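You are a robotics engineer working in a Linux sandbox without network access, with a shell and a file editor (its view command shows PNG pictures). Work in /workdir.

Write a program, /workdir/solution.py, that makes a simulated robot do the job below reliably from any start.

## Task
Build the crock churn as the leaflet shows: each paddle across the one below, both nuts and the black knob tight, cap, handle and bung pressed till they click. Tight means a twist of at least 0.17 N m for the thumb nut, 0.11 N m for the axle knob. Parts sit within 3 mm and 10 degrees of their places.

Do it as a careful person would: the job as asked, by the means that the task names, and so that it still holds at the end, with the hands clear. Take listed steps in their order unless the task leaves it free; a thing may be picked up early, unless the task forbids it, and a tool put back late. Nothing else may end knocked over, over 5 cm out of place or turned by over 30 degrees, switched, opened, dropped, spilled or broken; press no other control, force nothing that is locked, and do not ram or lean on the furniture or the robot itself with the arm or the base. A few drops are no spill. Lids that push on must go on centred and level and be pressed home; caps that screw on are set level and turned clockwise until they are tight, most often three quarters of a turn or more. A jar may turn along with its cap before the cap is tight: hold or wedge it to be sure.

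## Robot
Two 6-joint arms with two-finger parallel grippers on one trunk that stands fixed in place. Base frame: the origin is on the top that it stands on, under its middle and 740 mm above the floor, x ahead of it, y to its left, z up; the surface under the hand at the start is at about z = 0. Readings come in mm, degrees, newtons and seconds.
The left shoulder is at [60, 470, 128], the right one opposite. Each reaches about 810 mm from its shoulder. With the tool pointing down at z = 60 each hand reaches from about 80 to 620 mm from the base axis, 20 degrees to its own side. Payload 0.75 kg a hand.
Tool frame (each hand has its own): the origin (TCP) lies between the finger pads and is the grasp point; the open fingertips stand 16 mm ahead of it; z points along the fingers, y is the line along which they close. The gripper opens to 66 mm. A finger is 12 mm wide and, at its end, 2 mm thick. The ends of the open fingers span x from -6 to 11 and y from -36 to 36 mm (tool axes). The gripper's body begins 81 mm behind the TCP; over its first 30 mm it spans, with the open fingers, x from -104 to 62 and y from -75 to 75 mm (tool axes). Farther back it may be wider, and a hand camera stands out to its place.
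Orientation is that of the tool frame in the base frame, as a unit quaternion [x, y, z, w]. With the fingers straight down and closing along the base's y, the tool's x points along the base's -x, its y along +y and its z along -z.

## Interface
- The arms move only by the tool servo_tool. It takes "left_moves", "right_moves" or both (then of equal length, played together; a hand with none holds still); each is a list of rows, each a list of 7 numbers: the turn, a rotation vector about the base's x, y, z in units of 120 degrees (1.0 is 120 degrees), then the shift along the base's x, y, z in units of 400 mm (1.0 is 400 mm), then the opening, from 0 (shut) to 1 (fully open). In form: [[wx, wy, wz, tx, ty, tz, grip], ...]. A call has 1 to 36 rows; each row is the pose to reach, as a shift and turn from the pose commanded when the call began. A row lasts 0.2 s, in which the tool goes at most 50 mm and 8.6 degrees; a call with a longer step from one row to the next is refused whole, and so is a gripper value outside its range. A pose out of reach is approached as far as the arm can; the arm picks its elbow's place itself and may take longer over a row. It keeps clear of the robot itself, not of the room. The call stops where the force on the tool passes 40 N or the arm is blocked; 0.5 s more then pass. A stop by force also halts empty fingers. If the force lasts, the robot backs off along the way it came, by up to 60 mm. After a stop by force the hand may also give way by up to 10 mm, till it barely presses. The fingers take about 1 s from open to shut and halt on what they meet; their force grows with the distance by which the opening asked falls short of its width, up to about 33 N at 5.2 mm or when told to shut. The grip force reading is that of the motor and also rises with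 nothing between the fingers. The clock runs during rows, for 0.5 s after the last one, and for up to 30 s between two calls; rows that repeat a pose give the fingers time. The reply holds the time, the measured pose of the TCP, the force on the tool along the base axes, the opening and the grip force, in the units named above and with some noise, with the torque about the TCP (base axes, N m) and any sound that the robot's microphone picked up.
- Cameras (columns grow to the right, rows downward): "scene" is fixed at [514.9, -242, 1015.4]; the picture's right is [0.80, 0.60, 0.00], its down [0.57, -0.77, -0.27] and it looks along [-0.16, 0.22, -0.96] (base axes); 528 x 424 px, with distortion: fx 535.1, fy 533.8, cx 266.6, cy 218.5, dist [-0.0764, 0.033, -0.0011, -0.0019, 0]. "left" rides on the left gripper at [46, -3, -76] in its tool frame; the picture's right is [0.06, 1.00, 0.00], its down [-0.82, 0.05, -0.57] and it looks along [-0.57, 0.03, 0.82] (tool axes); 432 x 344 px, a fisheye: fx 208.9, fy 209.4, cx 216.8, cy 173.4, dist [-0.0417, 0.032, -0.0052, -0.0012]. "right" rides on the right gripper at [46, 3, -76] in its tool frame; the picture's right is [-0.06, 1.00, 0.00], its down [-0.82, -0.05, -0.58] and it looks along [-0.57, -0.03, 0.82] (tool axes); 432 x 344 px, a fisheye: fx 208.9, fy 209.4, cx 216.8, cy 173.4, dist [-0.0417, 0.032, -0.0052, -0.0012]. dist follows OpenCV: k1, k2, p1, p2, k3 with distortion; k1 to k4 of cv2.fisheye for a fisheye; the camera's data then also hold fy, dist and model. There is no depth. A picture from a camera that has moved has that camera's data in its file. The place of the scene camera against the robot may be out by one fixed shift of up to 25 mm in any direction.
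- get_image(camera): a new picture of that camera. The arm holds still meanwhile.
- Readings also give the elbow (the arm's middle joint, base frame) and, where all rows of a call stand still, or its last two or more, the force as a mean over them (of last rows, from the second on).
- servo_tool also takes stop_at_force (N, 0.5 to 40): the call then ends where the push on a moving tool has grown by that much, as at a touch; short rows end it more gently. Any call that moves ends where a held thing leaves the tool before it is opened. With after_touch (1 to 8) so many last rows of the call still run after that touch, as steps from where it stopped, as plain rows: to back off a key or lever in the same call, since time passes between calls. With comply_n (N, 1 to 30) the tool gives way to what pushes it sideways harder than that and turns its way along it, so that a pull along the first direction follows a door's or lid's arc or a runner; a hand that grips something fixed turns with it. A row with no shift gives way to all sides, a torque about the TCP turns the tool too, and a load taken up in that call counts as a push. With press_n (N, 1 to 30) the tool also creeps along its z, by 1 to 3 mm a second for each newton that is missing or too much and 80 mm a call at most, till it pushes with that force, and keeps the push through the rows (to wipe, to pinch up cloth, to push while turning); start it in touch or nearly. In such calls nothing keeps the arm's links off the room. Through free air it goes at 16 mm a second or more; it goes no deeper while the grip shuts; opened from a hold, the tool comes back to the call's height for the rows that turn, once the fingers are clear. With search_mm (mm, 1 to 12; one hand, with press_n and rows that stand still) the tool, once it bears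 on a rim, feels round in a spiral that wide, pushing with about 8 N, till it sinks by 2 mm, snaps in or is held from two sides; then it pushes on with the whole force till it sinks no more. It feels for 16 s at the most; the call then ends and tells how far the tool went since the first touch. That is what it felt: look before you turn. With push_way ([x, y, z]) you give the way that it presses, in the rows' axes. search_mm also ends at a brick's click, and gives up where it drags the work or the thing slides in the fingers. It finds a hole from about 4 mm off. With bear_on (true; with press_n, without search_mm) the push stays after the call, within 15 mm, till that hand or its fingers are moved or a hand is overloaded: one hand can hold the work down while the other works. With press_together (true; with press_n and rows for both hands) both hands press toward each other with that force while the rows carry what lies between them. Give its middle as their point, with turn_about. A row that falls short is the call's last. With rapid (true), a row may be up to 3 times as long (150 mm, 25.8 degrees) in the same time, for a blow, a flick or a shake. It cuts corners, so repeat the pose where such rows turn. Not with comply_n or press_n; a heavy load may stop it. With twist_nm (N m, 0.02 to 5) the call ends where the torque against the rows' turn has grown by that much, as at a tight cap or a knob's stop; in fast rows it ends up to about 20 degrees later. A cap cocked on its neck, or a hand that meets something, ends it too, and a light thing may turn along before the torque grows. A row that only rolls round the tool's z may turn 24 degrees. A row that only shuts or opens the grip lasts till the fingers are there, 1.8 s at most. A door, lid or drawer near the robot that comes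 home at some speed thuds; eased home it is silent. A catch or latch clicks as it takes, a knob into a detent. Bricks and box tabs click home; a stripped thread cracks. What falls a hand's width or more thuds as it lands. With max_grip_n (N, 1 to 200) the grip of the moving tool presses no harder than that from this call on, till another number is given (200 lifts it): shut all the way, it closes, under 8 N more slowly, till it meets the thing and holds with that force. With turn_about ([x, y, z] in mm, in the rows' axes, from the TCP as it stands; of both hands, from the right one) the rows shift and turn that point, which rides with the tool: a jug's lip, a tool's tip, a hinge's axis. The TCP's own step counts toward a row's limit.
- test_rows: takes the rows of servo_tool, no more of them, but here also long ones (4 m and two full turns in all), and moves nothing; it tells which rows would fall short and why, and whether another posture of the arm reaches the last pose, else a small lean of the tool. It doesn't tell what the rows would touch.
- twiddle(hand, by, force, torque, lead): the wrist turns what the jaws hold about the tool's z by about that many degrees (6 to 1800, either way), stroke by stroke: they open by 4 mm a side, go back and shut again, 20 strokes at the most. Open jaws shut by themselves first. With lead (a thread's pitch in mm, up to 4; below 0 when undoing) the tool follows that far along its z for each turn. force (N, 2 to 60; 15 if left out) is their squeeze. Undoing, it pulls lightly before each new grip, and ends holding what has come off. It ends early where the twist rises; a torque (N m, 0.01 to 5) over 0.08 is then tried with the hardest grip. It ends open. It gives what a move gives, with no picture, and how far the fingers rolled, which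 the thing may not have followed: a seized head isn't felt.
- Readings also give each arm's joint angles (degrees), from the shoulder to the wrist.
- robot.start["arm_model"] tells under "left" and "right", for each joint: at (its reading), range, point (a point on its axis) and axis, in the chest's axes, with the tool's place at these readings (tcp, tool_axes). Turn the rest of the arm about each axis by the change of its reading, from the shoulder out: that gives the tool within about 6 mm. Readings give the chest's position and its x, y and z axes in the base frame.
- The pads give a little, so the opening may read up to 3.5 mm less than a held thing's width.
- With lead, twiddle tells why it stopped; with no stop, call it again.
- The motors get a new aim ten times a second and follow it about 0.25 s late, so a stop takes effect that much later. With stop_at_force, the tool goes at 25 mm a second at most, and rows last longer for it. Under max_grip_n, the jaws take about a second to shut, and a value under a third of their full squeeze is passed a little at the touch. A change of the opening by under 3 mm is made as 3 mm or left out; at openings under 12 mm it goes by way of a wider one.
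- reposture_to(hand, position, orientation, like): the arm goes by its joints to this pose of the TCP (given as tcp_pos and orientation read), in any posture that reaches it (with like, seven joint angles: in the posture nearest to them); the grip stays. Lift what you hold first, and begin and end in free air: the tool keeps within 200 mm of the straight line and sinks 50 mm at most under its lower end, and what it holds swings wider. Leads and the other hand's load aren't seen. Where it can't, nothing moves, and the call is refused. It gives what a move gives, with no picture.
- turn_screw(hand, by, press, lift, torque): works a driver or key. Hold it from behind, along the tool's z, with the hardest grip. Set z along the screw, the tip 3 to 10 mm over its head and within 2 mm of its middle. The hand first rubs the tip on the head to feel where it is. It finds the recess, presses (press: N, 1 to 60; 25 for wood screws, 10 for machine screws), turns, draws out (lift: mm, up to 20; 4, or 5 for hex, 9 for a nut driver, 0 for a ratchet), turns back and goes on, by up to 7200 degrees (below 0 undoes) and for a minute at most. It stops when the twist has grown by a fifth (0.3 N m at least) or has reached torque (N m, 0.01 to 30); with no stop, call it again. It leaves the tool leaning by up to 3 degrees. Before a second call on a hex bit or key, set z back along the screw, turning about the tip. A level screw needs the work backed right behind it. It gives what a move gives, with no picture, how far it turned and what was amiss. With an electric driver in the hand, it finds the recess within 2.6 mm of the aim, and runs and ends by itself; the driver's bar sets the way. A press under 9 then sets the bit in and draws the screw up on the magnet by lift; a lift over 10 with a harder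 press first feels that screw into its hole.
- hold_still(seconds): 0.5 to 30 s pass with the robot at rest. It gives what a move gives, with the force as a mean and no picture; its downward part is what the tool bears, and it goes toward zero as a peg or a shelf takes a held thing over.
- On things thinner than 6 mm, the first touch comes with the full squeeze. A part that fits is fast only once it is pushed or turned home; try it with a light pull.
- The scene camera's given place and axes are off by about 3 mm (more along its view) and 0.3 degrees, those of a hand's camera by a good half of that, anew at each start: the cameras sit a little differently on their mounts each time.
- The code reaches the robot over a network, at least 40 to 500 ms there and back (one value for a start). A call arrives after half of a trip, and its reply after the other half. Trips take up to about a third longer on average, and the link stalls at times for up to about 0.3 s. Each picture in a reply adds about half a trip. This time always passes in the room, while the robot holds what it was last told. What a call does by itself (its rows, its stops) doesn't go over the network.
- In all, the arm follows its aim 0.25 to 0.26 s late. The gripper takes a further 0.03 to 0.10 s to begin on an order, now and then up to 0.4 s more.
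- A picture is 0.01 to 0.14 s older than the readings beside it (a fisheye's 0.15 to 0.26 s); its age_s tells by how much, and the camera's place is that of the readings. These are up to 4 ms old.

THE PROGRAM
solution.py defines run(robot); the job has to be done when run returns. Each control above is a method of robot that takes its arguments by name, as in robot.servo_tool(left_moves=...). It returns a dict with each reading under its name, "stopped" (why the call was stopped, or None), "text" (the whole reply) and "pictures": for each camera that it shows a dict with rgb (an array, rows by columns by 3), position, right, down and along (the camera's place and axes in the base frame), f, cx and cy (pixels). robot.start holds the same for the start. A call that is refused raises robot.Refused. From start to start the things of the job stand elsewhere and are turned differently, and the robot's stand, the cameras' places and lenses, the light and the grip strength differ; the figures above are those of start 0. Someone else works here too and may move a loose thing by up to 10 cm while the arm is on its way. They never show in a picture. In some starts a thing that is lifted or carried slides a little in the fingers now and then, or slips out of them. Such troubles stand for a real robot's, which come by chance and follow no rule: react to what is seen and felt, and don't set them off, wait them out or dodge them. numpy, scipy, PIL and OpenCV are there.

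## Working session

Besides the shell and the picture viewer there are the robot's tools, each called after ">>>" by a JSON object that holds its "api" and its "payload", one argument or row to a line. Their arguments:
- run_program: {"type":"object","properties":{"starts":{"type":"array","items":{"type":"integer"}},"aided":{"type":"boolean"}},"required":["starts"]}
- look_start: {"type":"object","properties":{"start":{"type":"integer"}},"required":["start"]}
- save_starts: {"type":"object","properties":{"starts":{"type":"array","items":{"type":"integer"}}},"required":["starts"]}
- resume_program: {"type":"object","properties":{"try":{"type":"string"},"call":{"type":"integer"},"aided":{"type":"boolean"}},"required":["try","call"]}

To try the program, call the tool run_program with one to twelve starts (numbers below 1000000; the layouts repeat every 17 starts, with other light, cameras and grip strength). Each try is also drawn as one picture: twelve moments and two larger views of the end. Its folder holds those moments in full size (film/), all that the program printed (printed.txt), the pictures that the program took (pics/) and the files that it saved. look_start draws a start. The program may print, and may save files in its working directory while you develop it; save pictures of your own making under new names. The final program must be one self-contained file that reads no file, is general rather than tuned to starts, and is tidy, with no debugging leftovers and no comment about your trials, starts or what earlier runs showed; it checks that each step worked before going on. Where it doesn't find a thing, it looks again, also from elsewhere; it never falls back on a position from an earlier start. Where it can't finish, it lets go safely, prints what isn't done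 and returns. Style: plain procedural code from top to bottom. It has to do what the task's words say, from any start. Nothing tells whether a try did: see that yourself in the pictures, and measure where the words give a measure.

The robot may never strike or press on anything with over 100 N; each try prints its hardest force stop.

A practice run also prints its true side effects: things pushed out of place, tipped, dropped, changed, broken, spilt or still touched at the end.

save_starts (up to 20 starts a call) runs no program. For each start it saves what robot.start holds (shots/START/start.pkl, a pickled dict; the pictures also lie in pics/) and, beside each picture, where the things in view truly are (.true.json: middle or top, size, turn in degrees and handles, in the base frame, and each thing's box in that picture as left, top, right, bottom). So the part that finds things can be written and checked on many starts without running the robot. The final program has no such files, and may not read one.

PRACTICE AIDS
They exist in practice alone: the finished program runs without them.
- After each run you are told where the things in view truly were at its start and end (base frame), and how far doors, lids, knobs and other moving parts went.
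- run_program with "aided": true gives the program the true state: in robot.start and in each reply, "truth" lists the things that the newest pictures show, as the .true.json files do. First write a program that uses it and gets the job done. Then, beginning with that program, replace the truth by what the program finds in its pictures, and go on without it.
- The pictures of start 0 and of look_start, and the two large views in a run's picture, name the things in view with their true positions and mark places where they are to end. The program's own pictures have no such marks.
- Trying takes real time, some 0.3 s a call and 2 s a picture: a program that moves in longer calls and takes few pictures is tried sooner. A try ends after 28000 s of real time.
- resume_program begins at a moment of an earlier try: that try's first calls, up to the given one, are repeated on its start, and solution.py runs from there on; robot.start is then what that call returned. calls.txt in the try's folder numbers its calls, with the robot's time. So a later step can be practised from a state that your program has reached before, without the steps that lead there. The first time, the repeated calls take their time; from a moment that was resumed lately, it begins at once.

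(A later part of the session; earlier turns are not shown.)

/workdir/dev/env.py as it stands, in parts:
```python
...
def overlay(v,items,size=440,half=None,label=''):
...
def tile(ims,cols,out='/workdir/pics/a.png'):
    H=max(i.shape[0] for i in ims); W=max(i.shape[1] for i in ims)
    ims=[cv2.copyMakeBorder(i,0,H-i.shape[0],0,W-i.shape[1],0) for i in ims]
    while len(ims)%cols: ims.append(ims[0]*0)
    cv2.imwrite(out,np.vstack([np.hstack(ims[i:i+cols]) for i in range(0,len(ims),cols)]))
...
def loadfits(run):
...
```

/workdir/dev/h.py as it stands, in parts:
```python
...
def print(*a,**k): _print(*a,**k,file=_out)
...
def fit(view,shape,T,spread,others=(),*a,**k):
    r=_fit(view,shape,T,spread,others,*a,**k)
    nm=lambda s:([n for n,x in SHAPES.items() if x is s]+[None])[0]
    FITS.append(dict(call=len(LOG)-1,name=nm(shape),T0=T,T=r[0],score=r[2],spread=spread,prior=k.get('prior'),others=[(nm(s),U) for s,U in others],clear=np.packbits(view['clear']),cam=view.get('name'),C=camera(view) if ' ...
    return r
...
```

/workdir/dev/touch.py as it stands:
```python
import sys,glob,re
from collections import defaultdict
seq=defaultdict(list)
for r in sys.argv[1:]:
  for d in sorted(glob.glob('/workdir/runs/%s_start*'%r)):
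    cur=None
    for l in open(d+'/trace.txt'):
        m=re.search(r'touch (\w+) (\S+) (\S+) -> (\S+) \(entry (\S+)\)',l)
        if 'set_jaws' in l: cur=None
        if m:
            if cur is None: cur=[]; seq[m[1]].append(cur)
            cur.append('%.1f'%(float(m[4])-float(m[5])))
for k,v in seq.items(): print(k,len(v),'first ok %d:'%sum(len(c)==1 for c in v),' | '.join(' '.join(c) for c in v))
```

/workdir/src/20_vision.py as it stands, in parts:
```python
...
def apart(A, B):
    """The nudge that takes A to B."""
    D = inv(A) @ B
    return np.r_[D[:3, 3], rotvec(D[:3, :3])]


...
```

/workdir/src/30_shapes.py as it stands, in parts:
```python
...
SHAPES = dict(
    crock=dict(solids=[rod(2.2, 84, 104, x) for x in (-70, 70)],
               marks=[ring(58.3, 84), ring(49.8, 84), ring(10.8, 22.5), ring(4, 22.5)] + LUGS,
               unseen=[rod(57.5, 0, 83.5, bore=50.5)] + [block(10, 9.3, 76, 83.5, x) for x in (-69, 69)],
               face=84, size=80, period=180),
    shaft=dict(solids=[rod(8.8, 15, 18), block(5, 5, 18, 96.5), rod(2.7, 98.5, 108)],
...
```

```bash
cd /workdir; cat dev/h.py dev/spy.py dev/truthworld.py; cat show; cat sum; cat dev/env.py; ls runs | tail -30; ls runs/029_start200
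```

```text
import traceback, glob
_out=open('trace.txt','w',buffering=1); _print=print
def print(*a,**k): _print(*a,**k,file=_out)
def now(): return S['reply']['time_s']
def B(T): 
    D=inv(base())@T; return '[%.1f %.1f %.1f | tilt %.1f %.1f yaw %.1f]'%(*D[:3,3],*np.degrees(D[:2,2]),np.degrees(yaw_of(D)))
def key(r): return '%.2f_%.1f_%.1f'%(r['time_s'],r['left_tcp_pos'][0],r['right_tcp_pos'][0])
def checkpoint(tag):
    note(S['robot'].hold_still(seconds=.5))
    d={k:v for k,v in S.items() if k not in('robot',)}
    pickle.dump(d,open('/workdir/ck/%s.pkl'%key(S['reply']),'wb')); print('== CHECKPOINT',tag,'call',S['calls0']+len(LOG)-1,'t',now()); dump()
def restore(robot):
    if robot.start['time_s']>0:
        num=lambda k:np.array([float(x) for x in k.split('_')]); me=num(key(robot.start))
        f=min(glob.glob('/workdir/ck/*.pkl'),key=lambda f:norm((num(os.path.basename(f)[:-4])-me)*(5,1,1))); print('restore',f,me)
        S.update(pickle.load(open(f,'rb')))
        for t in S['things']: t['shape']=SHAPES[t['name']]
        return True
def traced(name,show):
    f=globals()[name]
    def g(*a,**k):
        r=f(*a,**k)
        try: print('%6.1f #%d %s %s'%(now(),len(LOG)-1,name,show(r,*a,**k)))
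        except Exception as e: print(name,'?',repr(e))
        return r
    globals()[name]=g
def truths(name=None):
    for n,k,o in LOG[::-1]:
        if n=='get_image' and o.get('truth'):
            c=[t for t in o['truth'] if t['name']=='churn crock']
            if c: S['tc']=flat(*c[0]['centre'][:2],10,np.radians(c[0]['yaw']))
            if 'tc' not in S: return ''
            return '; '.join('%s %s yaw %.0f tilt %s z %s'%(NAMES[t['name']],apply(inv(S['tc']),t['centre'])[:2].round(1),wrap(t['yaw']-np.degrees(yaw_of(S['tc'])),360),t['tilt'],np.array(t['foot_top_z'])-10) for t in o['truth'] if t['name'] in NAMES and NAMES[t['name']]==name)
    return ''
def G_(T): 
    D=T@np.diag([1,-1,-1,1]); return '%s rot %s'%(T[:3,3].round(2),np.degrees(np.r_[D[:2,2],yaw_of(D)]).round(1))
def extra(r): return [l for l in r['text'].split('\n') if not l.startswith(('left_','right_','time_s','chest','truth')) and l.strip() and 'joints allow' not in l]
traced('see_lying',lambda r,v,t,*a:'%s %s %.2f %s'%(t['name'],r,t.get('score',0),B(where(t))))
traced('see_held',lambda r,v,t,*a:'%s %.2f %s gap %.1f'%(t['name'],r,G_(t['pose']),S[t['hand']]['gap']))
traced('see_landmark',lambda r,*a:'%.2f %s'%(r,np.r_[S['x'][24:26],np.degrees(S['x'][26]),S['x'][27]].round(1)))
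traced('see_built',lambda r,v,t,*a:'%s %.2f %s'%(t['name'],r,B(where(t))))
traced('settle',lambda r,h,T,p,*a:'askew %s'%(np.degrees(apart(tool(h,wrist_for(h,T,p)),T)[3:]).round(1)))
def held_(h):
    t=S[h]['held']; return B(where(t)) if t else 'tool '+B(tool(h))
def _dip(r,h,T,p,height=0.,*a,**k):
    q=S[h]['q'].copy(); q[1]=wrist_for(h,T,p)[1]; e=T[:3,:3].T@(apply(tool(h,q),p)-apply(T,p))
    return 'h %.1f at %.1f err %.2f %.2f -> %s Fz %.0f %s'%(height,(apply(tool(h),p)-apply(T,p))[2],e[0],e[1],held_(h),r[h+'_wrist_force'][2],extra(r) or '')
traced('dip',_dip)
traced('touch',lambda r,t,j,dx,dy:'%s %s %s -> %.1f (entry %.1f)'%(t['name'],dx,dy,r,j['entry']))
#traced('see_turn',lambda r,v,t:'%s %.2f %s TRUTH %s'%(t['name'],r,B(where(t)),truths(t['name'])))
traced('check',lambda r,t,j:'%s %s TRUTH %s'%(t['name'],r and '%.2f %s %s'%(r[0],r[1][:3].round(1),np.degrees(r[1][3:]).round(1)),truths(t['name'])))
def _go(r,h,T,*a,**k):
    t=S[h]['held']
    return '%s miss %s F %s %s %s'%(h,(inv(base())[:3,:3]@(tool(h)[:3,3]-T[:3,3])).round(1),r[h+'_wrist_force'],B(where(t)) if t else '',extra(r) or '')
traced('go',_go)
traced('travel',lambda r,h,T,*a,**k:'%s miss %s'%(h,(tool(h)[:3,3]-T[:3,3]).round(1)))
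traced('set_jaws',lambda r,h,g,**k:'%.1f -> %.1f %s'%(g,S[h]['gap'],extra(S['reply']) or ''))
traced('plan_direct',lambda r,*a:'%s %.0f'%(r.get('hand'),r['cost'])) if 0 else 0
def _roll(r,hand,by,*a,**k):
    R=S['reply']; arm=S[hand]
    return 'by %.0f roll %.1f Tz %.2f gap %.1f gf %.1f tool %s %s'%(by,np.degrees(arm['q'][5]),r,arm['gap'],R[hand+'_grip_force'],B(tool(hand)),extra(R) or '')
traced('roll',_roll)
_send=send
def send(hand,aims,grips=None,**k):
    r=_send(hand,aims,grips,**k)
    if 'press_n' in k: print('%6.1f #%d press %s %s F %s gap %.1f %s'%(now(),len(LOG)-1,k['press_n'],held_(hand),r[hand+'_wrist_force'],S[hand]['gap'],extra(r)))
    return r
traced('bear_down',lambda r,h,f:'%s %s F %s gap %.1f %s'%(f,held_(h),r[h+'_wrist_force'],S[h]['gap'],extra(r) or ''))
def begin(robot):
    robot=Spy(robot); S['robot']=robot; st=robot.start
    if restore(robot):
        S['calls0']=0; return
    for h in HANDS: new_arm(st,h)
    note(st); S['calls0']=0; S['done']=0
    start_filter(st); unfold(); look('scene'); world_from_truth(LOG[-1][2]['truth'])
FITS=[]
_fit=fit
def fit(view,shape,T,spread,others=(),*a,**k):
    r=_fit(view,shape,T,spread,others,*a,**k)
    nm=lambda s:([n for n,x in SHAPES.items() if x is s]+[None])[0]
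    FITS.append(dict(call=len(LOG)-1,name=nm(shape),T0=T,T=r[0],score=r[2],spread=spread,prior=k.get('prior'),others=[(nm(s),U) for s,U in others],clear=np.packbits(view['clear']),cam=view.get('name'),C=camera(view) if 'name' in view else None,base=base()))
    return r
_dump=dump
def dump():
    _dump(); pickle.dump(FITS,open('fits.pkl','wb'))
import pickle, os, time
LOG=[]
class Spy:
    def __init__(s, r):
        s.r=r; s.start=r.start; s.Refused=r.Refused
        LOG.append(('start',{},r.start))
    def __getattr__(s, n):
        f=getattr(s.r,n)
        def g(**k):
            o=f(**k); LOG.append((n,k,o)); return o
        return g
def dump():
    pickle.dump(LOG,open('log.pkl','wb'))
np.set_printoptions(suppress=True,precision=2,linewidth=200)
NAMES={'churn crock':'crock','gear plate':'plate','churn paddle':'paddle','dasher shaft':'shaft','brass pinion':'pinion','crank wheel':'wheel','thumb nut':'nut','shaft cap':'cap','axle knob':'knob','crank handle':'handle','cork bung':'bung','crock churn leaflet':'leaflet'}
def world_from_truth(truth):
    S['things']=[]
    for t in truth:
        n=NAMES.get(t['name'])
        if not n: continue
        x,y=t['centre'][:2]; yaw=np.radians(t['yaw']); z=t['foot_top_z'][0]-10
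        if n=='crock':
            S['x'][24:27]=x,y,yaw; S['cov'][24,24]=S['cov'][25,25]=16; S['cov'][26,26]=.02**2
            S['landmark']=th=dict(name=n,shape=SHAPES[n],pose=np.eye(4),state='built')
        else: th=dict(name=n,shape=SHAPES[n],pose=flat(x,y,z,yaw),state='fixed' if n=='leaflet' else 'lying')
        if n=='leaflet': S['leaflet']=th
        S['things'].append(th)
    S['things'].append(dict(name='socket',shape=SHAPES['socket'],pose=part('shaft')['pose'].copy(),state='fixed'))
    S['things'].append(dict(name='rack',shape=SHAPES['rack'],pose=part('plate')['pose'].copy(),state='fixed'))
    S['things'].append(dict(name='board',shape=SHAPES['board'],pose=upright(base()@flat(0,-40),0),state='fixed'))
#!/bin/sh
# show RUN FROM TO : compact trace
grep -v "^ *File\|~~\|\^\^\|Traceback\|^    \|^$\|CHECKPOINT" runs/$1/trace.txt | awk -v a="$2" -v b="$3" '{t=$1+0; if(t>0) T=t; if(T>=a && T<=b) print}' | cut -c1-${4:-170}
#!/usr/bin/env python
import sys,glob,re
for d in sorted(glob.glob('/workdir/runs/%s_start*'%sys.argv[1]),key=lambda d:int(d.split('start')[1])):
    t=0; out=[]; job=''
    for l in open(d+'/trace.txt'):
        m=re.match(r'\s*([\d.]+) #(\d+) ',l)
        if m: t=float(m[1]); c=m[2]
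        if l.startswith('-----'): job=l.split()[1]
        if re.match(r'(<run_path>\.Trouble|\w*Error|TROUBLE|NOTHING)',l): out.append('[%s @%d] %s'%(job,t,l.strip().replace('<run_path>.Trouble: ','').replace('TROUBLE ','').replace('the ','')[:70]))
    print(d.split('/')[-1],'t=%d:'%t,'; '.join(out))
import pickle,glob,sys,json,time
for _f in sorted(glob.glob('/workdir/src/*.py')): exec(compile(open(_f).read(),_f,'exec'))
np.set_printoptions(suppress=True,precision=2,linewidth=200)
def loadrun(run):
    L=pickle.load(open(f'/workdir/runs/{run}/log.pkl','rb')); out=[]; last=None
    for i,(n,k,o) in enumerate(L):
        if 'left_tcp_pos' in o: last=o
        if n=='get_image':
            v=as_view(o['pictures'][k['camera']]); v.update(hand=k['camera'],reply=last,truth=o.get('truth'),call=i); out.append(v)
    return L,out
def zoom(rgb,box,sc):
    x0,y0,x1,y1=box
    return cv2.resize(rgb[y0:y1,x0:x1],None,fx=sc,fy=sc,interpolation=cv2.INTER_CUBIC)[...,::-1].copy()
def overlay(v,items,size=440,half=None,label=''):
    uvs=[seen_edges(v,it[0],it[1],it[2] if len(it)>2 else ())[1] for it in items]; uv=np.vstack(uvs)
    if len(uv)==0: uv=np.array([[216.,172]])
    c=(uv.min(0)+uv.max(0))/2; H,W=v['rgb'].shape[:2]; h=int(half or min(np.ptp(uv,axis=0).max()/2+10,H/2))
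    x0=int(np.clip(c[0]-h,0,W-2*h)); y0=int(np.clip(c[1]-h,0,H-2*h)); sc=size/(2*h)
    im=zoom(v['rgb'],(x0,y0,x0+2*h,y0+2*h),sc)
    for u,col in zip(uvs,[(0,255,0),(255,0,255),(255,255,0),(0,0,255)]*9):
        for a,b in u: cv2.circle(im,(int(round((a-x0+.5)*sc-.5)),int(round((b-y0+.5)*sc-.5))),1,col,-1)
    cv2.putText(im,label,(3,14),0,.5,(0,255,255),1)
    return im
def tile(ims,cols,out='/workdir/pics/a.png'):
    H=max(i.shape[0] for i in ims); W=max(i.shape[1] for i in ims)
    ims=[cv2.copyMakeBorder(i,0,H-i.shape[0],0,W-i.shape[1],0) for i in ims]
    while len(ims)%cols: ims.append(ims[0]*0)
    cv2.imwrite(out,np.vstack([np.hstack(ims[i:i+cols]) for i in range(0,len(ims),cols)]))
def tr(truth,name): return [t for t in truth if name in t['name']]
def tpose(t): return flat(t['centre'][0],t['centre'][1],t['foot_top_z'][0],np.radians(t['yaw']))
def bundle(make,par,free,items,reaches=(2.5,2,1.5,1.2,1.2),verbose=True):
    """items: [view,T,spread,prior]; fits dims and poses"""
    global shaded
    par=dict(par); par0=dict(par); real=shaded
    for reach in reaches:
        A=np.eye(len(free))*.3; b=np.array([par0[k]-par[k] for k in free])*.3; keep=[]
        for it in items:
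            v,T,spread,prior=it
            eye=inv(T)[:3,3]; rec=[]
            def sh(s,P,e): rec.append(real(s,P,e)); return rec[-1]
            shaded=sh; E=outline(make(par),eye); shaded=lambda s,P,e: rec[0]
            uv=pixels(v,apply(T,E[:,:3])); al=pixels(v,apply(T,E[:,:3]+.1*E[:,3:]))-uv; n=al[:,::-1]*(1,-1)/(np.linalg.norm(al,axis=1)[:,None]+1e-12)
            Jp=np.column_stack([((pixels(v,apply(T,outline(make({**par,k:par[k]+1e-6}),eye)[:,:3]))-uv)*n).sum(1)/1e-6 for k in free])
            shaded=real
            J=np.column_stack([((pixels(v,apply(nudged(T,d),E[:,:3]))-uv)*n).sum(1)/1e-3 for d in np.eye(6)*1e-3])
            ok=sample(v['clear'],uv,cv2.INTER_NEAREST)>0
            off,st=nearest_edges(v,uv,n,reach); w=ok*np.clip((st-5)/25,0,1)/(1+(off/(.3*reach))**2)/.25
            K=np.diag(1/np.square(spread)); H=J.T@(J*w[:,None])+K; g=J.T@(w*off)+K@apart(T,prior); X=J.T@(Jp*w[:,None])
            A+=Jp.T@(Jp*w[:,None])-X.T@np.linalg.solve(H,X); b+=Jp.T@(w*off)-X.T@np.linalg.solve(H,g); keep.append((H,g,X))
        d=np.linalg.solve(A,b)
        for k,x in zip(free,d): par[k]+=x
        for it,(H,g,X) in zip(items,keep): it[1]=nudged(it[1],np.linalg.solve(H,g-X@d))
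    if verbose: print(' '.join('%s=%.2f(%.2f)'%(k,par[k],s) for k,s in zip(free,np.sqrt(np.diag(inv(A))))))
    return par
def loadfits(run):
    L=pickle.load(open(f'/workdir/runs/{run}/log.pkl','rb')); F=pickle.load(open(f'/workdir/runs/{run}/fits.pkl','rb')); out=[]; views={}
    for f in F:
        if not f['name'] or not f['cam']: continue
        c=f['call']
        while f['cam'] not in L[c][2].get('pictures',{}): c-=1
        if c not in views:
            v=as_view(L[c][2]['pictures'][f['cam']]); v['clear']=np.unpackbits(f['clear'])[:v['clear'].size].reshape(v['clear'].shape); v['truth']=L[c][2].get('truth'); views[c]=v
        f['view']=views[c]; f['run']=run; f['others']=[(SHAPES[n],U) for n,U in f['others'] if n]; out.append(f)
    return L,out
def showfits(F,cols=5,size=380,half=None):
    tile([overlay(f['view'],[(SHAPES[f['name']],f['T'],f['others'])],size,half,'#%d %s %.2f'%(f['call'],f['name'],f['score'])) for f in F],cols)
def tcrop(L,c,name,size=330,mm=30,k=0):
    o=L[c][2]; cam=list(o['pictures'])[0]; pic=o['pictures'][cam]; t=[t for t in o.get('truth',[]) if name in t['name']]
    if len(t)<=k: return None
    X=apply(inv(camera_pose(pic)),t[k]['centre']); cx,cy=pixels(pic,X).round().astype(int); h=int(mm*pic['f']/norm(X))+8
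    rgb=cv2.copyMakeBorder(pic['rgb'],200,200,200,200,0); x0,y0=cx-h+200,cy-h+200
    im=zoom(rgb,(x0,y0,x0+2*h,y0+2*h),size/(2*h)); cv2.putText(im,str(c),(3,14),0,.5,(0,255,255),1); return im
def checkpoints(run):
    """(state, last view) after each job"""
    import re,os
    L=pickle.load(open(f'/workdir/runs/{run}/log.pkl','rb'))
    for m in re.finditer(r'CHECKPOINT (\w+) call (\d+)',open(f'/workdir/runs/{run}/trace.txt').read()):
        n=int(m[2]); r=L[n][2]; f='/workdir/ck/%.2f_%.1f_%.1f.pkl'%(r['time_s'],r['left_tcp_pos'][0],r['right_tcp_pos'][0])
        S.clear(); S.update(pickle.load(open(f,'rb')))
        for t in S['things']: t['shape']=SHAPES[t['name']]
        for j in S['todo']: j['finish']=globals()[j['finish']]
        o=L[n+1]; yield m[1],look(o[1]['camera'],o[2])
022_start22
022_start23
022_start24
022_start25
023_start19
024_start17
024_start18
024_start19
024_start20
024_start22
024_start23
024_start24
024_start25
027_start17
027_start18
027_start22
027_start24
028_start24
029_start200
029_start201
029_start202
029_start203
029_start204
029_start205
029_start206
029_start207
029_start208
029_start209
029_start210
029_start211
calls.txt
film
film.png
fits.pkl
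log.pkl
pics
printed.txt
solution.py
trace.txt
```

```bash
cd /workdir; cat runs/029_start200/trace.txt | cut -c1-260 | head -120
```

```text
  10.7 #7 find_ground True board [-2.2 -42.0 0.0 | tilt 0.0 0.0 yaw -179.8] leaflet [-9.1 230.7 -10.0 | tilt 0.0 0.0 yaw -3.0]
  25.6 #9 travel left miss [-3.3 -1.2 -7.7]
  25.6 #10 see_landmark 0.80 [324.6 -49.6 136.2   9.9]
  25.6 #10 see_landmark 0.87 [324.7 -49.6 136.1   9.8]
  31.4 #12 travel left miss [ 1.  -0.1  2.9]
  36.1 #14 travel right miss [ 0.8  0.7 -7.6]
  36.1 #15 see_landmark 0.72 [317.2 -54.9 136.    9.2]
  36.1 #15 see_landmark 0.87 [317.2 -54.9 136.    9.2]
  36.1 #15 get_bearings board [-2.3 -41.8 0.0 | tilt 0.0 0.0 yaw -179.7] leaflet [-9.8 230.4 -10.0 | tilt 0.0 0.0 yaw -3.0]
----- 0 shaft
  41.5 #17 travel right miss [-2.4 -1.9  4.4]
  41.5 #18 see_landmark 0.87 [317.2 -54.9 136.    9.2]
  44.7 #19 travel right miss [-0.3  0.9 -4.1]
  46.8 #21 travel right miss [ 1.8 -1.7 -0.8]
  49.4 #23 travel right miss [-0.2 -0.1  1.7]
  51.5 #25 travel right miss [-2.4 -0.9 -1.4]
  54.1 #27 travel right miss [ 1.9  1.4 -1.4]
  59.3 #30 travel right miss [-1.3  1.1  2. ]
  63.7 #32 travel left miss [ 0.7  0.9 -2.5]
  66.7 #34 travel left miss [2.6 0.1 2.2]
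  69.0 #36 travel left miss [0.1 1.3 1.9]
  69.0 #37 survey cpu 59 plate 0.79 [-241, 27, 12, 0] wheel 0.76 [271, 29, 0, 2] paddle 0.87 [-180, -88, 0, -180] paddle 0.86 [-306, -151, 0, 180] paddle 0.85 [-181, -149, 0, 180] paddle 0.85 [-306, -88, 0, -180] shaft 0.56 [154, 47, 0, 154] nut 0.82 [146, -13
  69.0 #37 plan_way shaft right cost 33 
 102.5 #38 travel left miss [ 0.6  2.8 -2.7]
 108.3 #40 travel right miss [-2.9  0.1 -4.1]
 108.3 #41 see_lying shaft True 0.55 [140.8 53.4 0.0 | tilt 0.0 0.0 yaw 128.7]
 108.3 #41 plan_way shaft right cost 33 
 110.8 #42 travel right miss [ 2.1 -0.2 -2.8]
 110.8 #43 see_lying shaft True 0.74 [145.0 50.9 0.0 | tilt 0.0 0.0 yaw 83.5]
 110.8 #43 plan_way shaft right cost 34 
 113.9 #44 travel right miss [2.7 0.3 2. ]
 113.9 #45 see_lying shaft True 0.73 [144.7 51.1 0.0 | tilt 0.0 0.0 yaw 90.1]
 117.7 #47 dip h 35.0 at 35.8 err 2.33 -1.05 -> tool [143.9 50.3 129.9 | tilt 2.1 -2.8 yaw 90.0] Fz -3 
 117.7 #47 settle askew [ 0.3 -0.2 -0. ]
 117.7 #48 see_lying shaft True 0.78 [144.8 51.1 0.0 | tilt 0.0 0.0 yaw 90.9]
 117.7 #48 settle askew [ 0.4 -0.2 -0. ]
 120.8 #49 dip h 0.0 at 0.1 err -2.08 0.67 -> tool [145.4 46.6 94.1 | tilt 0.8 -0.3 yaw 91.1] Fz 1 
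 122.0 #50 set_jaws 0.0 -> 9.0 
 124.0 #51 go right miss [-2.3 -0.1 -3.2] F [1.7, 2.2, -2.5] [140.8 54.1 26.8 | tilt 1.1 -0.6 yaw 90.6] 
 124.0 #52 see_held shaft 0.71 [ 2.77 -0.55 94.34] rot [-1.4 -0.4 -0.2] gap 9.0
 127.5 #53 travel right miss [ 1.8  1.1 -0.7]
 127.5 #54 see_held shaft 0.52 [-1.78 -0.68 93.87] rot [-4.  -0.4 -0.7] gap 9.0
 127.5 #54 see_landmark 0.48 [317.2 -55.4 136.    9.1]
 133.0 #56 dip h 8.0 at 10.0 err 1.28 0.16 -> [0.6 -0.6 32.0 | tilt -0.2 1.5 yaw 90.1] Fz -3 
 133.0 #56 settle askew [-0.   0.6  0. ]
 133.0 #57 see_held shaft 0.50 [-1.64 -0.73 93.62] rot [-4.  -0.5 -0.4] gap 9.0
 133.0 #57 see_landmark 0.74 [316.9 -55.7 136.    8. ]
 133.0 #57 settle askew [0.  0.7 0. ]
 135.8 #58 dip h -7.0 at 2.8 err -1.25 -0.03 -> [-0.0 -1.6 24.8 | tilt -0.1 1.0 yaw 89.7] Fz 4 
 135.8 #58 touch shaft 0 0 -> 16.8 (entry 14.0)
 137.4 #59 dip h 10.0 at 10.1 err -2.37 0.25 -> [0.6 -4.2 32.1 | tilt -0.4 2.1 yaw 89.8] Fz 0 
 137.4 #60 see_held shaft 0.52 [-0.71 -0.99 93.38] rot [-3.5 -0.7 -0.3] gap 9.0
 137.4 #60 see_landmark 0.74 [316.9 -55.8 136.    8. ]
 137.4 #60 settle askew [-0.   0.3  0. ]
 140.1 #61 dip h -7.0 at 3.0 err -1.25 -0.46 -> [-0.5 -1.3 25.0 | tilt 0.1 0.4 yaw 89.7] Fz 5 
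 140.1 #61 touch shaft 0 0 -> 17.0 (entry 14.0)
 142.1 #62 dip h 10.0 at 8.1 err -1.91 -0.17 -> [0.1 -3.4 30.1 | tilt -0.1 1.4 yaw 89.7] Fz 1 
 142.1 #63 see_held shaft 0.51 [ 0.62 -1.2  93.18] rot [-2.8 -0.8  0.4] gap 9.0
 142.1 #63 see_landmark 0.74 [316.7 -55.7 136.    8. ]
 142.1 #63 settle askew [-0.  -0.3 -0. ]
 144.9 #64 dip h -7.0 at 3.2 err -0.49 -0.12 -> [-0.1 0.4 25.2 | tilt -0.0 -0.5 yaw 89.9] Fz 5 
 144.9 #64 touch shaft 1.1 0 -> 17.2 (entry 14.0)
 146.4 #65 dip h 10.0 at 11.6 err -0.23 -0.66 -> [-0.2 -2.4 33.6 | tilt -0.1 1.0 yaw 89.9] Fz -0 
 146.4 #66 see_held shaft 0.49 [ 1.12 -1.16 93.17] rot [-2.3 -0.8  0. ] gap 9.0
 146.4 #66 see_landmark 0.61 [316.6 -55.9 135.9   8. ]
 146.4 #66 settle askew [-0.1 -0.8 -0. ]
 149.5 #67 dip h -7.0 at 3.0 err -0.83 0.03 -> [0.1 -2.2 24.9 | tilt 0.0 -0.3 yaw 90.4] Fz 4 
 149.5 #67 touch shaft -1.1 0 -> 16.9 (entry 14.0)
 151.1 #68 dip h 10.0 at 7.7 err -0.35 -0.27 -> [0.0 -1.7 29.7 | tilt -0.1 -0.0 yaw 90.3] Fz -1 
 151.1 #69 see_held shaft 0.53 [ 1.42 -0.78 93.2 ] rot [-2.2 -0.5 -0.2] gap 9.0
 151.1 #69 see_landmark 0.68 [316.8 -55.9 135.9   7.9]
 151.1 #69 settle askew [ 0.1 -0.9 -0. ]
 153.7 #70 dip h -7.0 at 2.8 err -0.97 -0.16 -> [1.0 -1.4 24.9 | tilt -0.4 -0.5 yaw 90.1] Fz 7 
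 153.7 #70 touch shaft 0 1.1 -> 16.9 (entry 14.0)
 155.4 #71 dip h 10.0 at 5.1 err 0.83 0.24 -> [0.5 -0.2 27.1 | tilt -0.3 -0.4 yaw 90.1] Fz -2 
 155.4 #72 see_held shaft 0.52 [ 2.43 -0.91 93.17] rot [-1.5 -0.6  0.2] gap 9.0
 155.4 #72 see_landmark 0.66 [316.2 -57.2 135.9   8. ]
 160.0 #74 dip h 8.0 at 5.6 err -0.03 0.45 -> [0.7 -1.1 27.6 | tilt -0.5 0.6 yaw 90.0] Fz -4 
 160.0 #74 settle askew [ 0.3 -0.1  0. ]
 162.4 #75 dip h -7.0 at 3.0 err -2.12 1.03 -> [-0.1 -2.3 25.0 | tilt -0.3 0.3 yaw 90.0] Fz 6 
 162.4 #75 touch shaft 0 -1.1 -> 17.0 (entry 14.0)
 164.0 #76 dip h 10.0 at 11.6 err -1.89 0.26 -> [0.7 -4.0 33.6 | tilt -0.5 1.5 yaw 90.0] Fz -2 
 164.0 #77 see_held shaft 0.46 [ 3.25 -1.   92.98] rot [-1.1 -0.7  0.1] gap 9.0
 164.0 #77 see_landmark 0.73 [316.2 -56.5 136.    8.2]
 164.0 #77 settle askew [ 0.2 -0.2  0. ]
 166.9 #78 dip h -7.0 at 3.0 err -1.70 1.36 -> [1.3 -1.7 25.0 | tilt -0.5 0.0 yaw 90.1] Fz 8 
 166.9 #78 touch shaft 0 0 -> 17.0 (entry 14.0)
 168.9 #79 dip h 10.0 at 10.8 err -1.66 0.53 -> [0.9 -3.7 32.8 | tilt -0.7 1.4 yaw 90.1] Fz 2 
 168.9 #80 see_held shaft 0.48 [ 3.25 -0.99 92.99] rot [-1.  -0.6  0.2] gap 9.0
 168.9 #80 see_landmark 0.56 [316.6 -56.1 135.9   7.9]
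 168.9 #80 settle askew [ 0.3 -0.2  0. ]
 172.1 #81 dip h -7.0 at 3.3 err -0.23 0.69 -> [0.7 1.6 25.3 | tilt -0.4 -0.6 yaw 90.0] Fz 8 
 172.1 #81 touch shaft 2 0 -> 17.3 (entry 14.0)
 173.7 #82 dip h 10.0 at 9.3 err -1.81 0.65 -> [1.0 -3.5 31.3 | tilt -0.6 1.0 yaw 90.0] Fz 1 
 173.7 #83 see_held shaft 0.49 [ 3.73 -0.86 92.9 ] rot [-0.8 -0.6  0. ] gap 9.0
 173.7 #83 see_landmark 0.71 [316.8 -55.8 135.9   7.9]
 173.7 #83 settle askew [ 0.3 -0.4 -0. ]
 176.5 #84 dip h -7.0 at 3.0 err 0.53 0.24 -> [0.3 -1.8 25.0 | tilt -0.3 0.0 yaw 90.2] Fz 4 
 176.5 #84 touch shaft -2 0 -> 17.0 (entry 14.0)
 178.1 #85 dip h 10.0 at 10.3 err 0.59 -0.07 -> [0.3 -1.4 32.3 | tilt -0.5 0.7 yaw 90.2] Fz 1 
TROUBLE the shaft does not go on @ 178.1 #85 put_in/engage []
Trouble with the shaft: the shaft does not go on.
 179.6 #86 go right miss [ 0.4 -0.2  2. ] F [2.0, 3.4, -2.1] [0.9 -2.1 44.0 | tilt -0.6 1.0 yaw 90.2] 
 185.1 #87 travel right miss [1.1 1.7 3.4]
 185.1 #88 see_held shaft 0.59 [ 3.52 -0.22 92.3 ] rot [-1.1 -0.3 -4. ] gap 9.0
 187.2 #89 go right miss [-0.8  0.7 -1.3] F [-2.0, -2.0, -0.5] [-112.8 32.2 2.7 | tilt 0.1 -0.3 yaw 89.0] 
 188.8 #90 go right miss [-0.6 -2.   5.3] F [-0.1, -0.4, 4.3] [-112.5 28.1 2.2 | tilt 0.0 0.6 yaw 89.0] 
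 189.7 #91 set_jaws 24.0 -> 24.2 
 191.9 #92 go right miss [ 0.7 -0.5  0.8] F [5.7, 5.5, 0.6]  
 192.7 #93 set_jaws 24.2 -> 24.2 
 195.1 #94 go right miss [-0.1  0.4  0.9] F [-3.7, -2.4, -4.2]  
 195.1 #94 recover lying finished False
 195.1 #94 plan_way shaft right cost 33 
 196.7 #95 travel right miss [ 2.3  0.8 -0.3]
 196.7 #96 see_lying shaft False 0.78 [-112.5 28.1 0.0 | tilt 0.0 0.0 yaw 89.0]
TROUBLE the shaft is not where it was @ 196.7 #96 put_in/fetch/take_up/find_again []
Trouble with the shaft: the shaft is not where it was.
 197.7 #97 set_jaws 28.2 -> 28.2 
 200.0 #98 go right miss [-0.   1.1  0.1] F [1.9, 0.4, -1.2]  
 202.3 #99 travel right miss [ 0.9 -3.5 -0.1]
```

```bash
cd /workdir; cat > /tmp/a.py <<'E'
exec(open('/workdir/dev/env.py').read())
L,F=loadfits('029_start200')
sel=[]
for c in (52,54,57,66,77,83):
    fs=[f for f in F if f['call']==c and f['name']=='shaft']
    fc=[f for f in F if f['call']==c and f['name']=='crock']
    f=fs[-1]
    items=[(SHAPES['shaft'],f['T'])]+([(SHAPES['crock'],fc[-1]['T'],fc[-1]['others'])] if fc else [])
    sel.append(overlay(f['view'],items,600,70,'#%d %.2f'%(c,f['score'])))
tile(sel,3)
E
python /tmp/a.py; python dev/touch.py 029 2>&1 | head -40
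```

```text
shaft 12 first ok 6: 2.8 3.0 3.2 2.9 2.9 3.0 3.0 3.3 3.0 | 0.4 -0.4 -0.2 -0.5 -0.8 -5.3 | -3.5 | -6.8 | 1.3 -4.7 | -0.8 -1.1 -5.8 | -7.6 | -5.8 | -7.4 | -6.2 | 1.4 1.8 2.4 -8.0 | -1.1 -4.7
paddle 45 first ok 41: -4.1 | 8.1 7.5 -8.0 | -9.2 | -7.6 | -11.4 | -6.2 | -7.8 | -8.4 | -6.4 | 1.6 1.6 3.1 1.1 | -6.7 | 1.3 -7.4 | -6.8 | -7.9 | -7.0 | -5.6 | -6.3 | -8.1 | -6.7 | -7.7 | -5.7 | -8.0 | -7.7 | -8.2 | -6.2 | -8.1 | -8.6 | -9.1 | -6.2 | -8.7 | -5.2 | -7.6 | -10.2 | -8.1 | -8.9 | -9.3 | 6.6 -8.3 | -5.8 | -6.7 | -3.9 | -6.3 | -5.7 | -10.2 | -8.1 | -6.8
plate 11 first ok 11: -4.9 | -4.8 | -6.0 | -8.0 | -6.1 | -5.1 | -3.5 | -4.5 | -6.3 | -4.4 | -7.6
nut 20 first ok 18: -3.3 | -3.7 | -3.3 | -0.7 -0.8 -0.6 -0.8 -1.0 -0.1 -3.3 | -2.8 | -4.1 | -3.4 | -2.5 | -2.8 | -3.4 | -2.9 | -3.5 | -3.3 | -3.7 | -3.1 | -2.7 | -3.1 | -3.4 | -2.8 | 0.1 0.5 2.1 1.5 0.4 0.8 0.8 0.4 -2.6
pinion 9 first ok 8: -9.0 | -8.3 | -2.3 -1.5 -2.0 -7.3 | -4.8 | -8.9 | -5.6 | -10.0 | -10.0 | -7.4
cap 9 first ok 5: -6.9 | -6.4 | -6.4 | -1.7 -7.9 | -1.3 -1.6 -7.2 | -0.4 -0.4 -6.4 | -7.3 | -6.8 | -0.4 -4.3
wheel 9 first ok 8: -6.0 | -9.5 | -7.0 | -6.8 | -5.6 | -8.1 | 0.0 -8.1 | -5.1 | -6.6
knob 9 first ok 8: -1.2 -2.7 | -1.4 | -2.0 | -2.5 | -2.3 | -1.5 | -2.2 | -2.4 | -1.5
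handle 9 first ok 5: -5.6 | 7.8 -7.6 | 0.4 -8.1 | -0.9 -6.8 | -7.6 | 1.0 2.0 -7.0 | -6.8 | -7.1 | -6.1
bung 9 first ok 9: -1.4 | -1.7 | -1.9 | -0.3 | -2.0 | -2.0 | -1.9 | -1.7 | -1.4
```

View /workdir/pics/a.png

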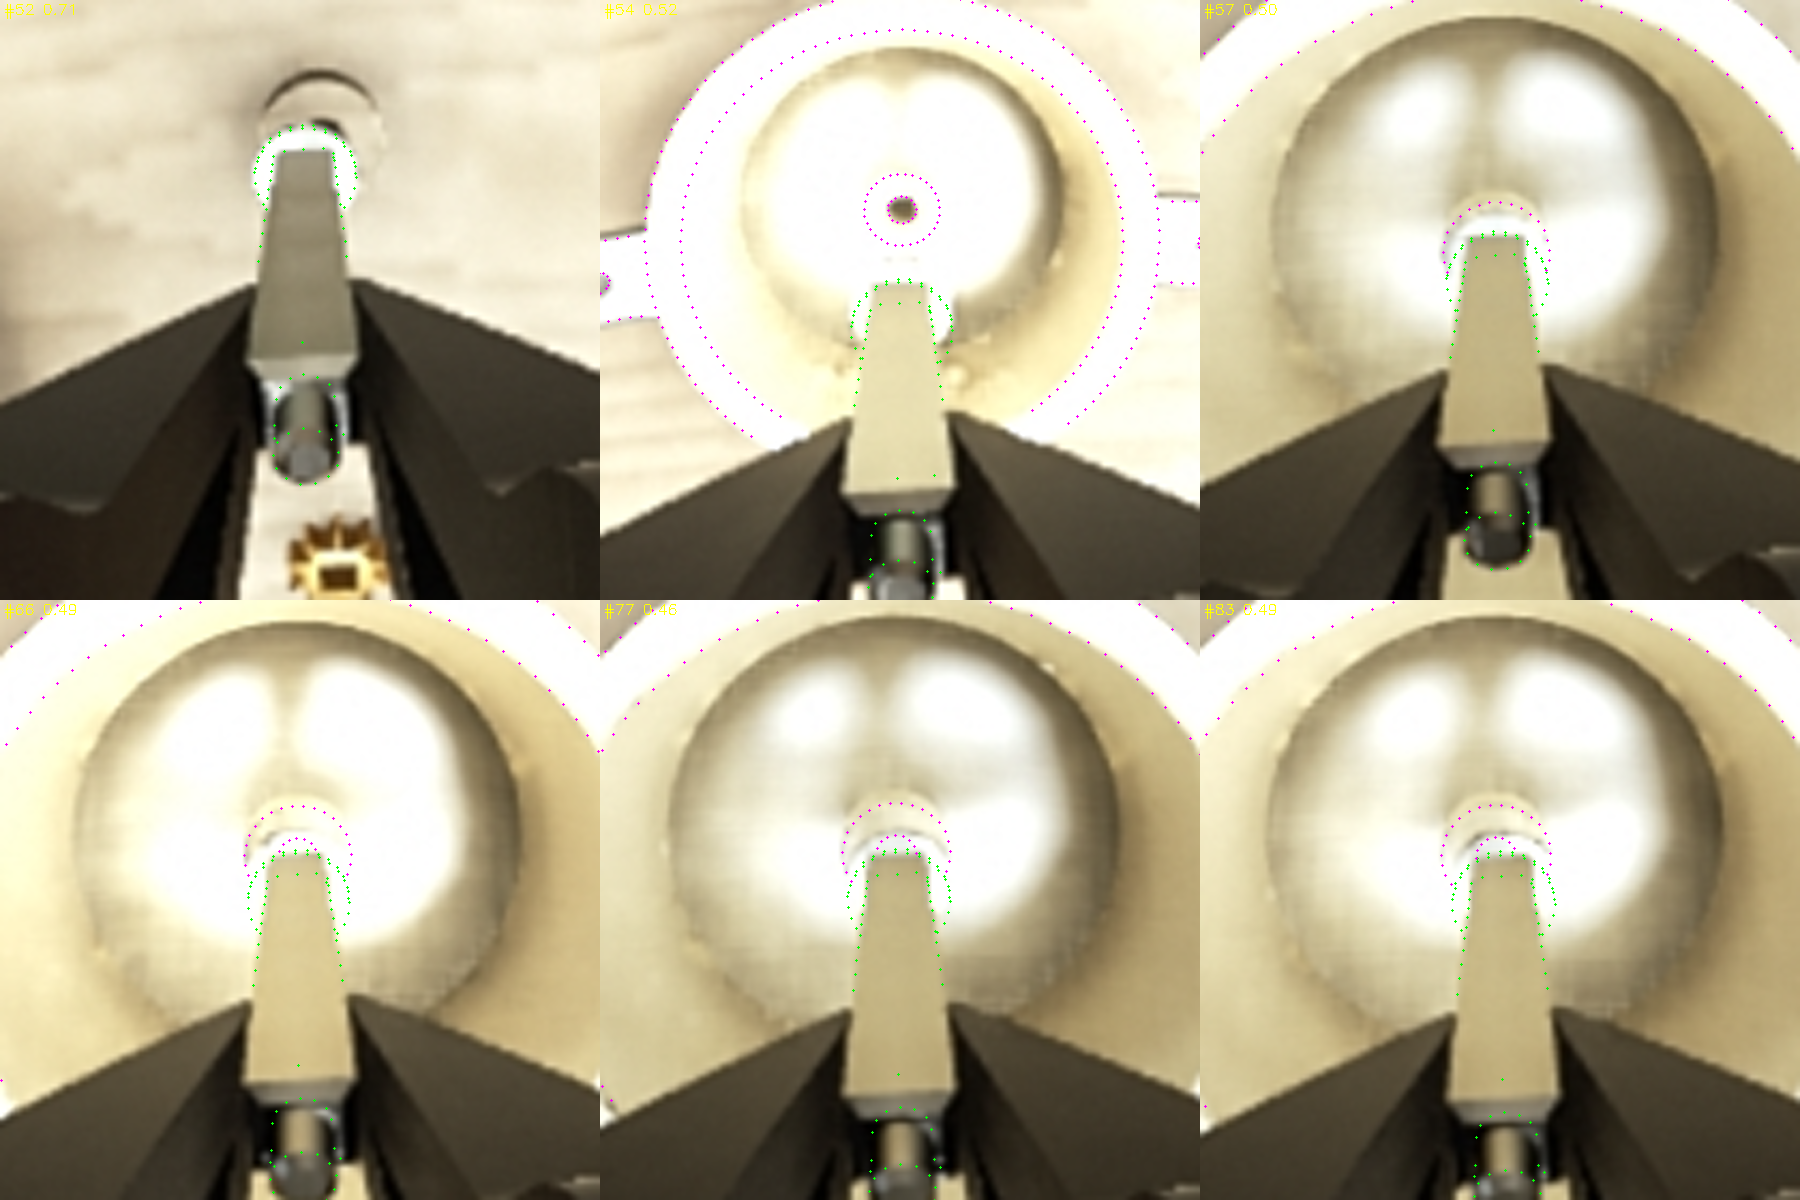

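```bash
cd /workdir; for s in 201 202 203 204 205 206 207 208 209 210 211; do echo == $s; grep "see_held shaft\|touch shaft" runs/029_start$s/trace.txt | cut -c1-110 | head -9; done
```

```text
== 201
 121.2 #51 see_held shaft 0.74 [ 4.19 -0.38 95.07] rot [  0.7  -0.2 179.8] gap 9.1
 124.8 #53 see_held shaft 0.70 [ 4.05 -0.22 95.11] rot [  0.6  -0.  178.7] gap 9.1
 129.4 #56 see_held shaft 0.68 [ 4.07 -0.12 95.76] rot [  0.9  -0.  178.6] gap 9.1
 132.1 #57 touch shaft 0 0 -> 14.4 (entry 14.0)
 133.7 #59 see_held shaft 0.69 [ 4.1  -0.15 96.09] rot [  1.    0.  178.9] gap 9.1
 136.5 #60 touch shaft 0 0 -> 13.6 (entry 14.0)
 138.5 #62 see_held shaft 0.65 [ 3.8  -0.14 96.54] rot [  1.   -0.1 178.7] gap 9.1
 141.3 #63 touch shaft 1.1 0 -> 13.8 (entry 14.0)
 143.3 #65 see_held shaft 0.66 [ 3.61 -0.23 96.81] rot [  0.9  -0.1 179.3] gap 9.1
== 202
 216.4 #87 see_held shaft 0.75 [ 1.8  -0.12 93.72] rot [ -0.1  -0.1 -91.9] gap 9.0
 220.1 #89 see_held shaft 0.63 [ 1.91 -0.04 93.41] rot [  0.   -0.1 -91.8] gap 9.0
 225.3 #92 see_held shaft 0.60 [ 1.92 -0.54 93.62] rot [ -0.1  -0.4 -90.2] gap 9.0
 227.8 #93 touch shaft 0 0 -> 10.5 (entry 14.0)
== 203
 133.7 #49 see_held shaft 0.75 [ 4.85  0.38 93.32] rot [ 0.6  0.3 -0.6] gap 9.2
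 139.5 #51 see_held shaft 0.72 [ 4.97  0.3  93.32] rot [ 0.7  0.2 -1.2] gap 9.2
 145.6 #54 see_held shaft 0.64 [ 4.51  0.12 93.78] rot [ 0.6  0.  -0.8] gap 9.2
 151.5 #56 touch shaft 0 0 -> 7.2 (entry 14.0)
== 204
 135.0 #46 see_held shaft 0.71 [ 2.63  0.66 94.1 ] rot [ 0.3  0.5 91.1] gap 9.1
 139.6 #48 see_held shaft 0.47 [-1.59  0.56 93.8 ] rot [-2.2  0.5 90.5] gap 9.1
 146.2 #51 see_held shaft 0.47 [-1.89 -0.15 93.98] rot [-3.  -0.1 91.8] gap 9.1
 149.7 #52 touch shaft 0 0 -> 15.3 (entry 14.0)
 152.2 #54 see_held shaft 0.48 [-1.89  0.27 93.69] rot [-3.1  0.2 91.2] gap 9.1
 155.9 #55 touch shaft 0 0 -> 9.3 (entry 14.0)
== 205
 123.7 #48 see_held shaft 0.67 [ 1.49 -0.33 95.5 ] rot [ -0.7  -0.1 -89.2] gap 9.2
 127.4 #50 see_held shaft 0.62 [ 1.38 -0.27 95.48] rot [ -0.9  -0.1 -89.7] gap 9.2
 132.3 #53 see_held shaft 0.56 [ 1.05 -0.51 95.63] rot [ -0.9  -0.2 -89.2] gap 9.2
 135.1 #54 touch shaft 0 0 -> 13.2 (entry 14.0)
 137.2 #56 see_held shaft 0.56 [ 0.88 -0.73 95.71] rot [ -1.   -0.4 -88.8] gap 9.2
 140.4 #57 touch shaft 0 0 -> 12.9 (entry 14.0)
 142.4 #59 see_held shaft 0.56 [ 0.88 -0.85 95.97] rot [ -0.9  -0.4 -87.9] gap 9.2
 145.4 #60 touch shaft 1.1 0 -> 8.2 (entry 14.0)
== 206
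 121.6 #48 see_held shaft 0.76 [ 1.31  0.15 96.16] rot [ -0.6   0.1 -89.9] gap 9.2
 125.3 #50 see_held shaft 0.68 [ 1.43  0.2  96.08] rot [  0.2   0.2 -90.3] gap 9.2
 130.9 #53 see_held shaft 0.70 [ 1.4  -0.16 96.14] rot [  0.2  -0.  -89.5] gap 9.2
 134.0 #54 touch shaft 0 0 -> 6.4 (entry 14.0)
== 207
 138.6 #50 see_held shaft 0.71 [ 1.01 -0.41 94.7 ] rot [ -1.5  -0.3 -91. ] gap 9.1
 142.9 #52 see_held shaft 0.65 [ 1.63 -0.39 94.4 ] rot [ -0.7  -0.1 -90.9] gap 9.1
 149.3 #55 see_held shaft 0.67 [ 1.42 -0.73 94.37] rot [ -0.7  -0.5 -89.2] gap 9.1
 152.5 #56 touch shaft 0 0 -> 8.2 (entry 14.0)
== 208
 128.9 #51 see_held shaft 0.70 [ 0.9   0.23 96.41] rot [ -1.1   0.2 -91.3] gap 9.0
 132.9 #53 see_held shaft 0.67 [ 1.46  0.14 96.35] rot [ -0.8   0.1 -90.9] gap 9.0
 138.8 #56 see_held shaft 0.68 [ 0.69  0.02 96.33] rot [ -1.2   0.1 -90.8] gap 9.0
 142.1 #57 touch shaft 0 0 -> 6.6 (entry 14.0)
== 209
 117.5 #50 see_held shaft 0.72 [ 4.9  -1.04 94.83] rot [ 0.7 -0.7 -0.4] gap 9.0
 121.1 #52 see_held shaft 0.68 [ 5.12 -0.77 95.41] rot [ 0.8 -0.5 -1.3] gap 9.0
 126.5 #55 see_held shaft 0.65 [ 4.23 -1.04 96.09] rot [-0.2 -0.7 -0.4] gap 9.0
 129.0 #56 touch shaft 0 0 -> 7.8 (entry 14.0)
== 210
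 127.7 #48 see_held shaft 0.71 [ 2.26 -1.41 95.65] rot [  0.5  -1.  -90.8] gap 9.1
 131.6 #50 see_held shaft 0.48 [-2.28 -1.26 95.53] rot [ -2.1  -0.9 -91. ] gap 9.1
 137.6 #53 see_held shaft 0.51 [-2.66 -1.18 95.5 ] rot [ -3.1  -0.8 -90.7] gap 9.1
 145.7 #56 touch shaft 0 0 -> 15.4 (entry 14.0)
 147.9 #58 see_held shaft 0.48 [-2.54 -1.14 95.11] rot [ -3.2  -0.7 -90.2] gap 9.1
 151.2 #59 touch shaft 0 0 -> 15.8 (entry 14.0)
 153.3 #61 see_held shaft 0.50 [-2.37 -1.21 94.71] rot [ -3.2  -0.8 -89.6] gap 9.1
 156.5 #62 touch shaft 1.1 0 -> 16.4 (entry 14.0)
 158.2 #64 see_held shaft 0.50 [-2.16 -1.15 94.43] rot [ -3.3  -0.8 -89.5] gap 9.1
== 211
 123.4 #50 see_held shaft 0.74 [ 2.73 -0.05 95.56] rot [  0.3  -0.1 -90.3] gap 9.2
 127.1 #52 see_held shaft 0.68 [ 2.44 -0.01 95.88] rot [  0.2  -0.1 -89.8] gap 9.2
 132.6 #55 see_held shaft 0.66 [ 2.19 -0.06 96.31] rot [  0.2  -0.1 -90.6] gap 9.2
 135.8 #56 touch shaft 0 0 -> 12.9 (entry 14.0)
 137.8 #58 see_held shaft 0.62 [ 2.5  -0.11 96.47] rot [  0.4   0.  -90.5] gap 9.2
 140.9 #59 touch shaft 0 0 -> 9.3 (entry 14.0)
```

```bash
cd /workdir; cat > /tmp/a.py <<'E'
exec(open('/workdir/dev/env.py').read())
import glob
for run in ['029_start200','029_start204','029_start210','029_start201']:
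    L,F=loadfits(run)
    H=[f for f in F if f['name']=='shaft' and np.ndim(f['spread'])==2 and f['prior'] is None]
    T=None
    for f in H[:9]:
        if T is None: T=f['T']; print(run,f['call'],'first %.2f'%f['score']); continue
        Tn,_,sn=fit(f['view'],SHAPES['shaft'],T,f['spread'],reaches=(2,1.5,1.2))
        Tw,_,sw=fit(f['view'],SHAPES['shaft'],T,f['spread'],reaches=(6,4,3,2,1.5,1.2))
        print('   #%d narrow %.2f %s wide %.2f %s  was %.2f'%(f['call'],sn,apart(T,Tn)[:3].round(1),sw,apart(T,Tw)[:3].round(1),f['score']))
        T=Tn
E
python /tmp/a.py
```

```text
029_start200 52 first 0.71
   #54 narrow 0.47 [-0.4 -0.   0.1] wide 0.52 [-4.6  0.2  0.4]  was 0.52
   #57 narrow 0.61 [-0.1 -0.1 -0.6] wide 0.51 [-3.9  0.3  0.5]  was 0.50
   #60 narrow 0.63 [ 1.1  0.3 -0.1] wide 0.51 [-3.1  0.6  0.8]  was 0.52
   #63 narrow 0.62 [ 1.3  0.2 -0.1] wide 0.62 [ 1.3  0.2 -0.1]  was 0.51
   #66 narrow 0.50 [ 0.5  0.4 -0.2] wide 0.50 [ 0.5  0.4 -0.1]  was 0.49
   #69 narrow 0.53 [ 0.4 -0.5 -0.2] wide 0.54 [ 0.4 -0.5 -0.2]  was 0.53
   #72 narrow 0.60 [ 1.4 -0.   0. ] wide 0.60 [ 1.4 -0.   0. ]  was 0.52
   #77 narrow 0.61 [ 0.  -0.1  0.1] wide 0.61 [ 0.  -0.1  0.2]  was 0.46
029_start204 46 first 0.71
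   #48 narrow 0.66 [-0.  -0.5  0. ] wide 0.47 [-0.  -4.2  0.3]  was 0.47
   #51 narrow 0.59 [-0.2  0.3 -0.6] wide 0.67 [-0.3 -0.1 -1. ]  was 0.47
   #54 narrow 0.63 [-0.2 -0.  -0.5] wide 0.66 [-0.3 -0.4 -0.7]  was 0.48
029_start210 48 first 0.71
   #50 narrow 0.66 [-0.2  0.5 -0.2] wide 0.48 [-0.1  4.5  0.2]  was 0.48
   #53 narrow 0.62 [ 0.1  0.  -0.4] wide 0.64 [ 0.   0.7 -1. ]  was 0.51
   #58 narrow 0.61 [-0.3  0.2 -0. ] wide 0.46 [0.1 4.4 0.3]  was 0.48
   #61 narrow 0.61 [-0.  -0.3 -0. ] wide 0.64 [-0.1  0.1 -0.8]  was 0.50
   #64 narrow 0.61 [ 0.  -0.1 -0.1] wide 0.65 [-0.1  0.4 -0.8]  was 0.50
029_start201 51 first 0.74
   #53 narrow 0.70 [ 0.1  0.1 -0.1] wide 0.70 [ 0.1  0.2 -0. ]  was 0.70
   #56 narrow 0.68 [ 0.   0.1 -0.6] wide 0.68 [ 0.   0.1 -0.7]  was 0.68
   #59 narrow 0.70 [-0.  -0.  -0.4] wide 0.68 [-0.  -0.1 -0.4]  was 0.69
   #62 narrow 0.66 [ 0.3  0.  -0.4] wide 0.66 [ 0.3 -0.  -0.4]  was 0.65
   #65 narrow 0.66 [ 0.2 -0.1 -0.3] wide 0.65 [ 0.2 -0.1 -0.3]  was 0.66
   #68 narrow 0.65 [ 0.  -0.  -0.3] wide 0.65 [ 0.  -0.  -0.3]  was 0.66
   #71 narrow 0.67 [ 0.  -0.1 -0. ] wide 0.67 [ 0.  -0.1 -0.1]  was 0.67
```

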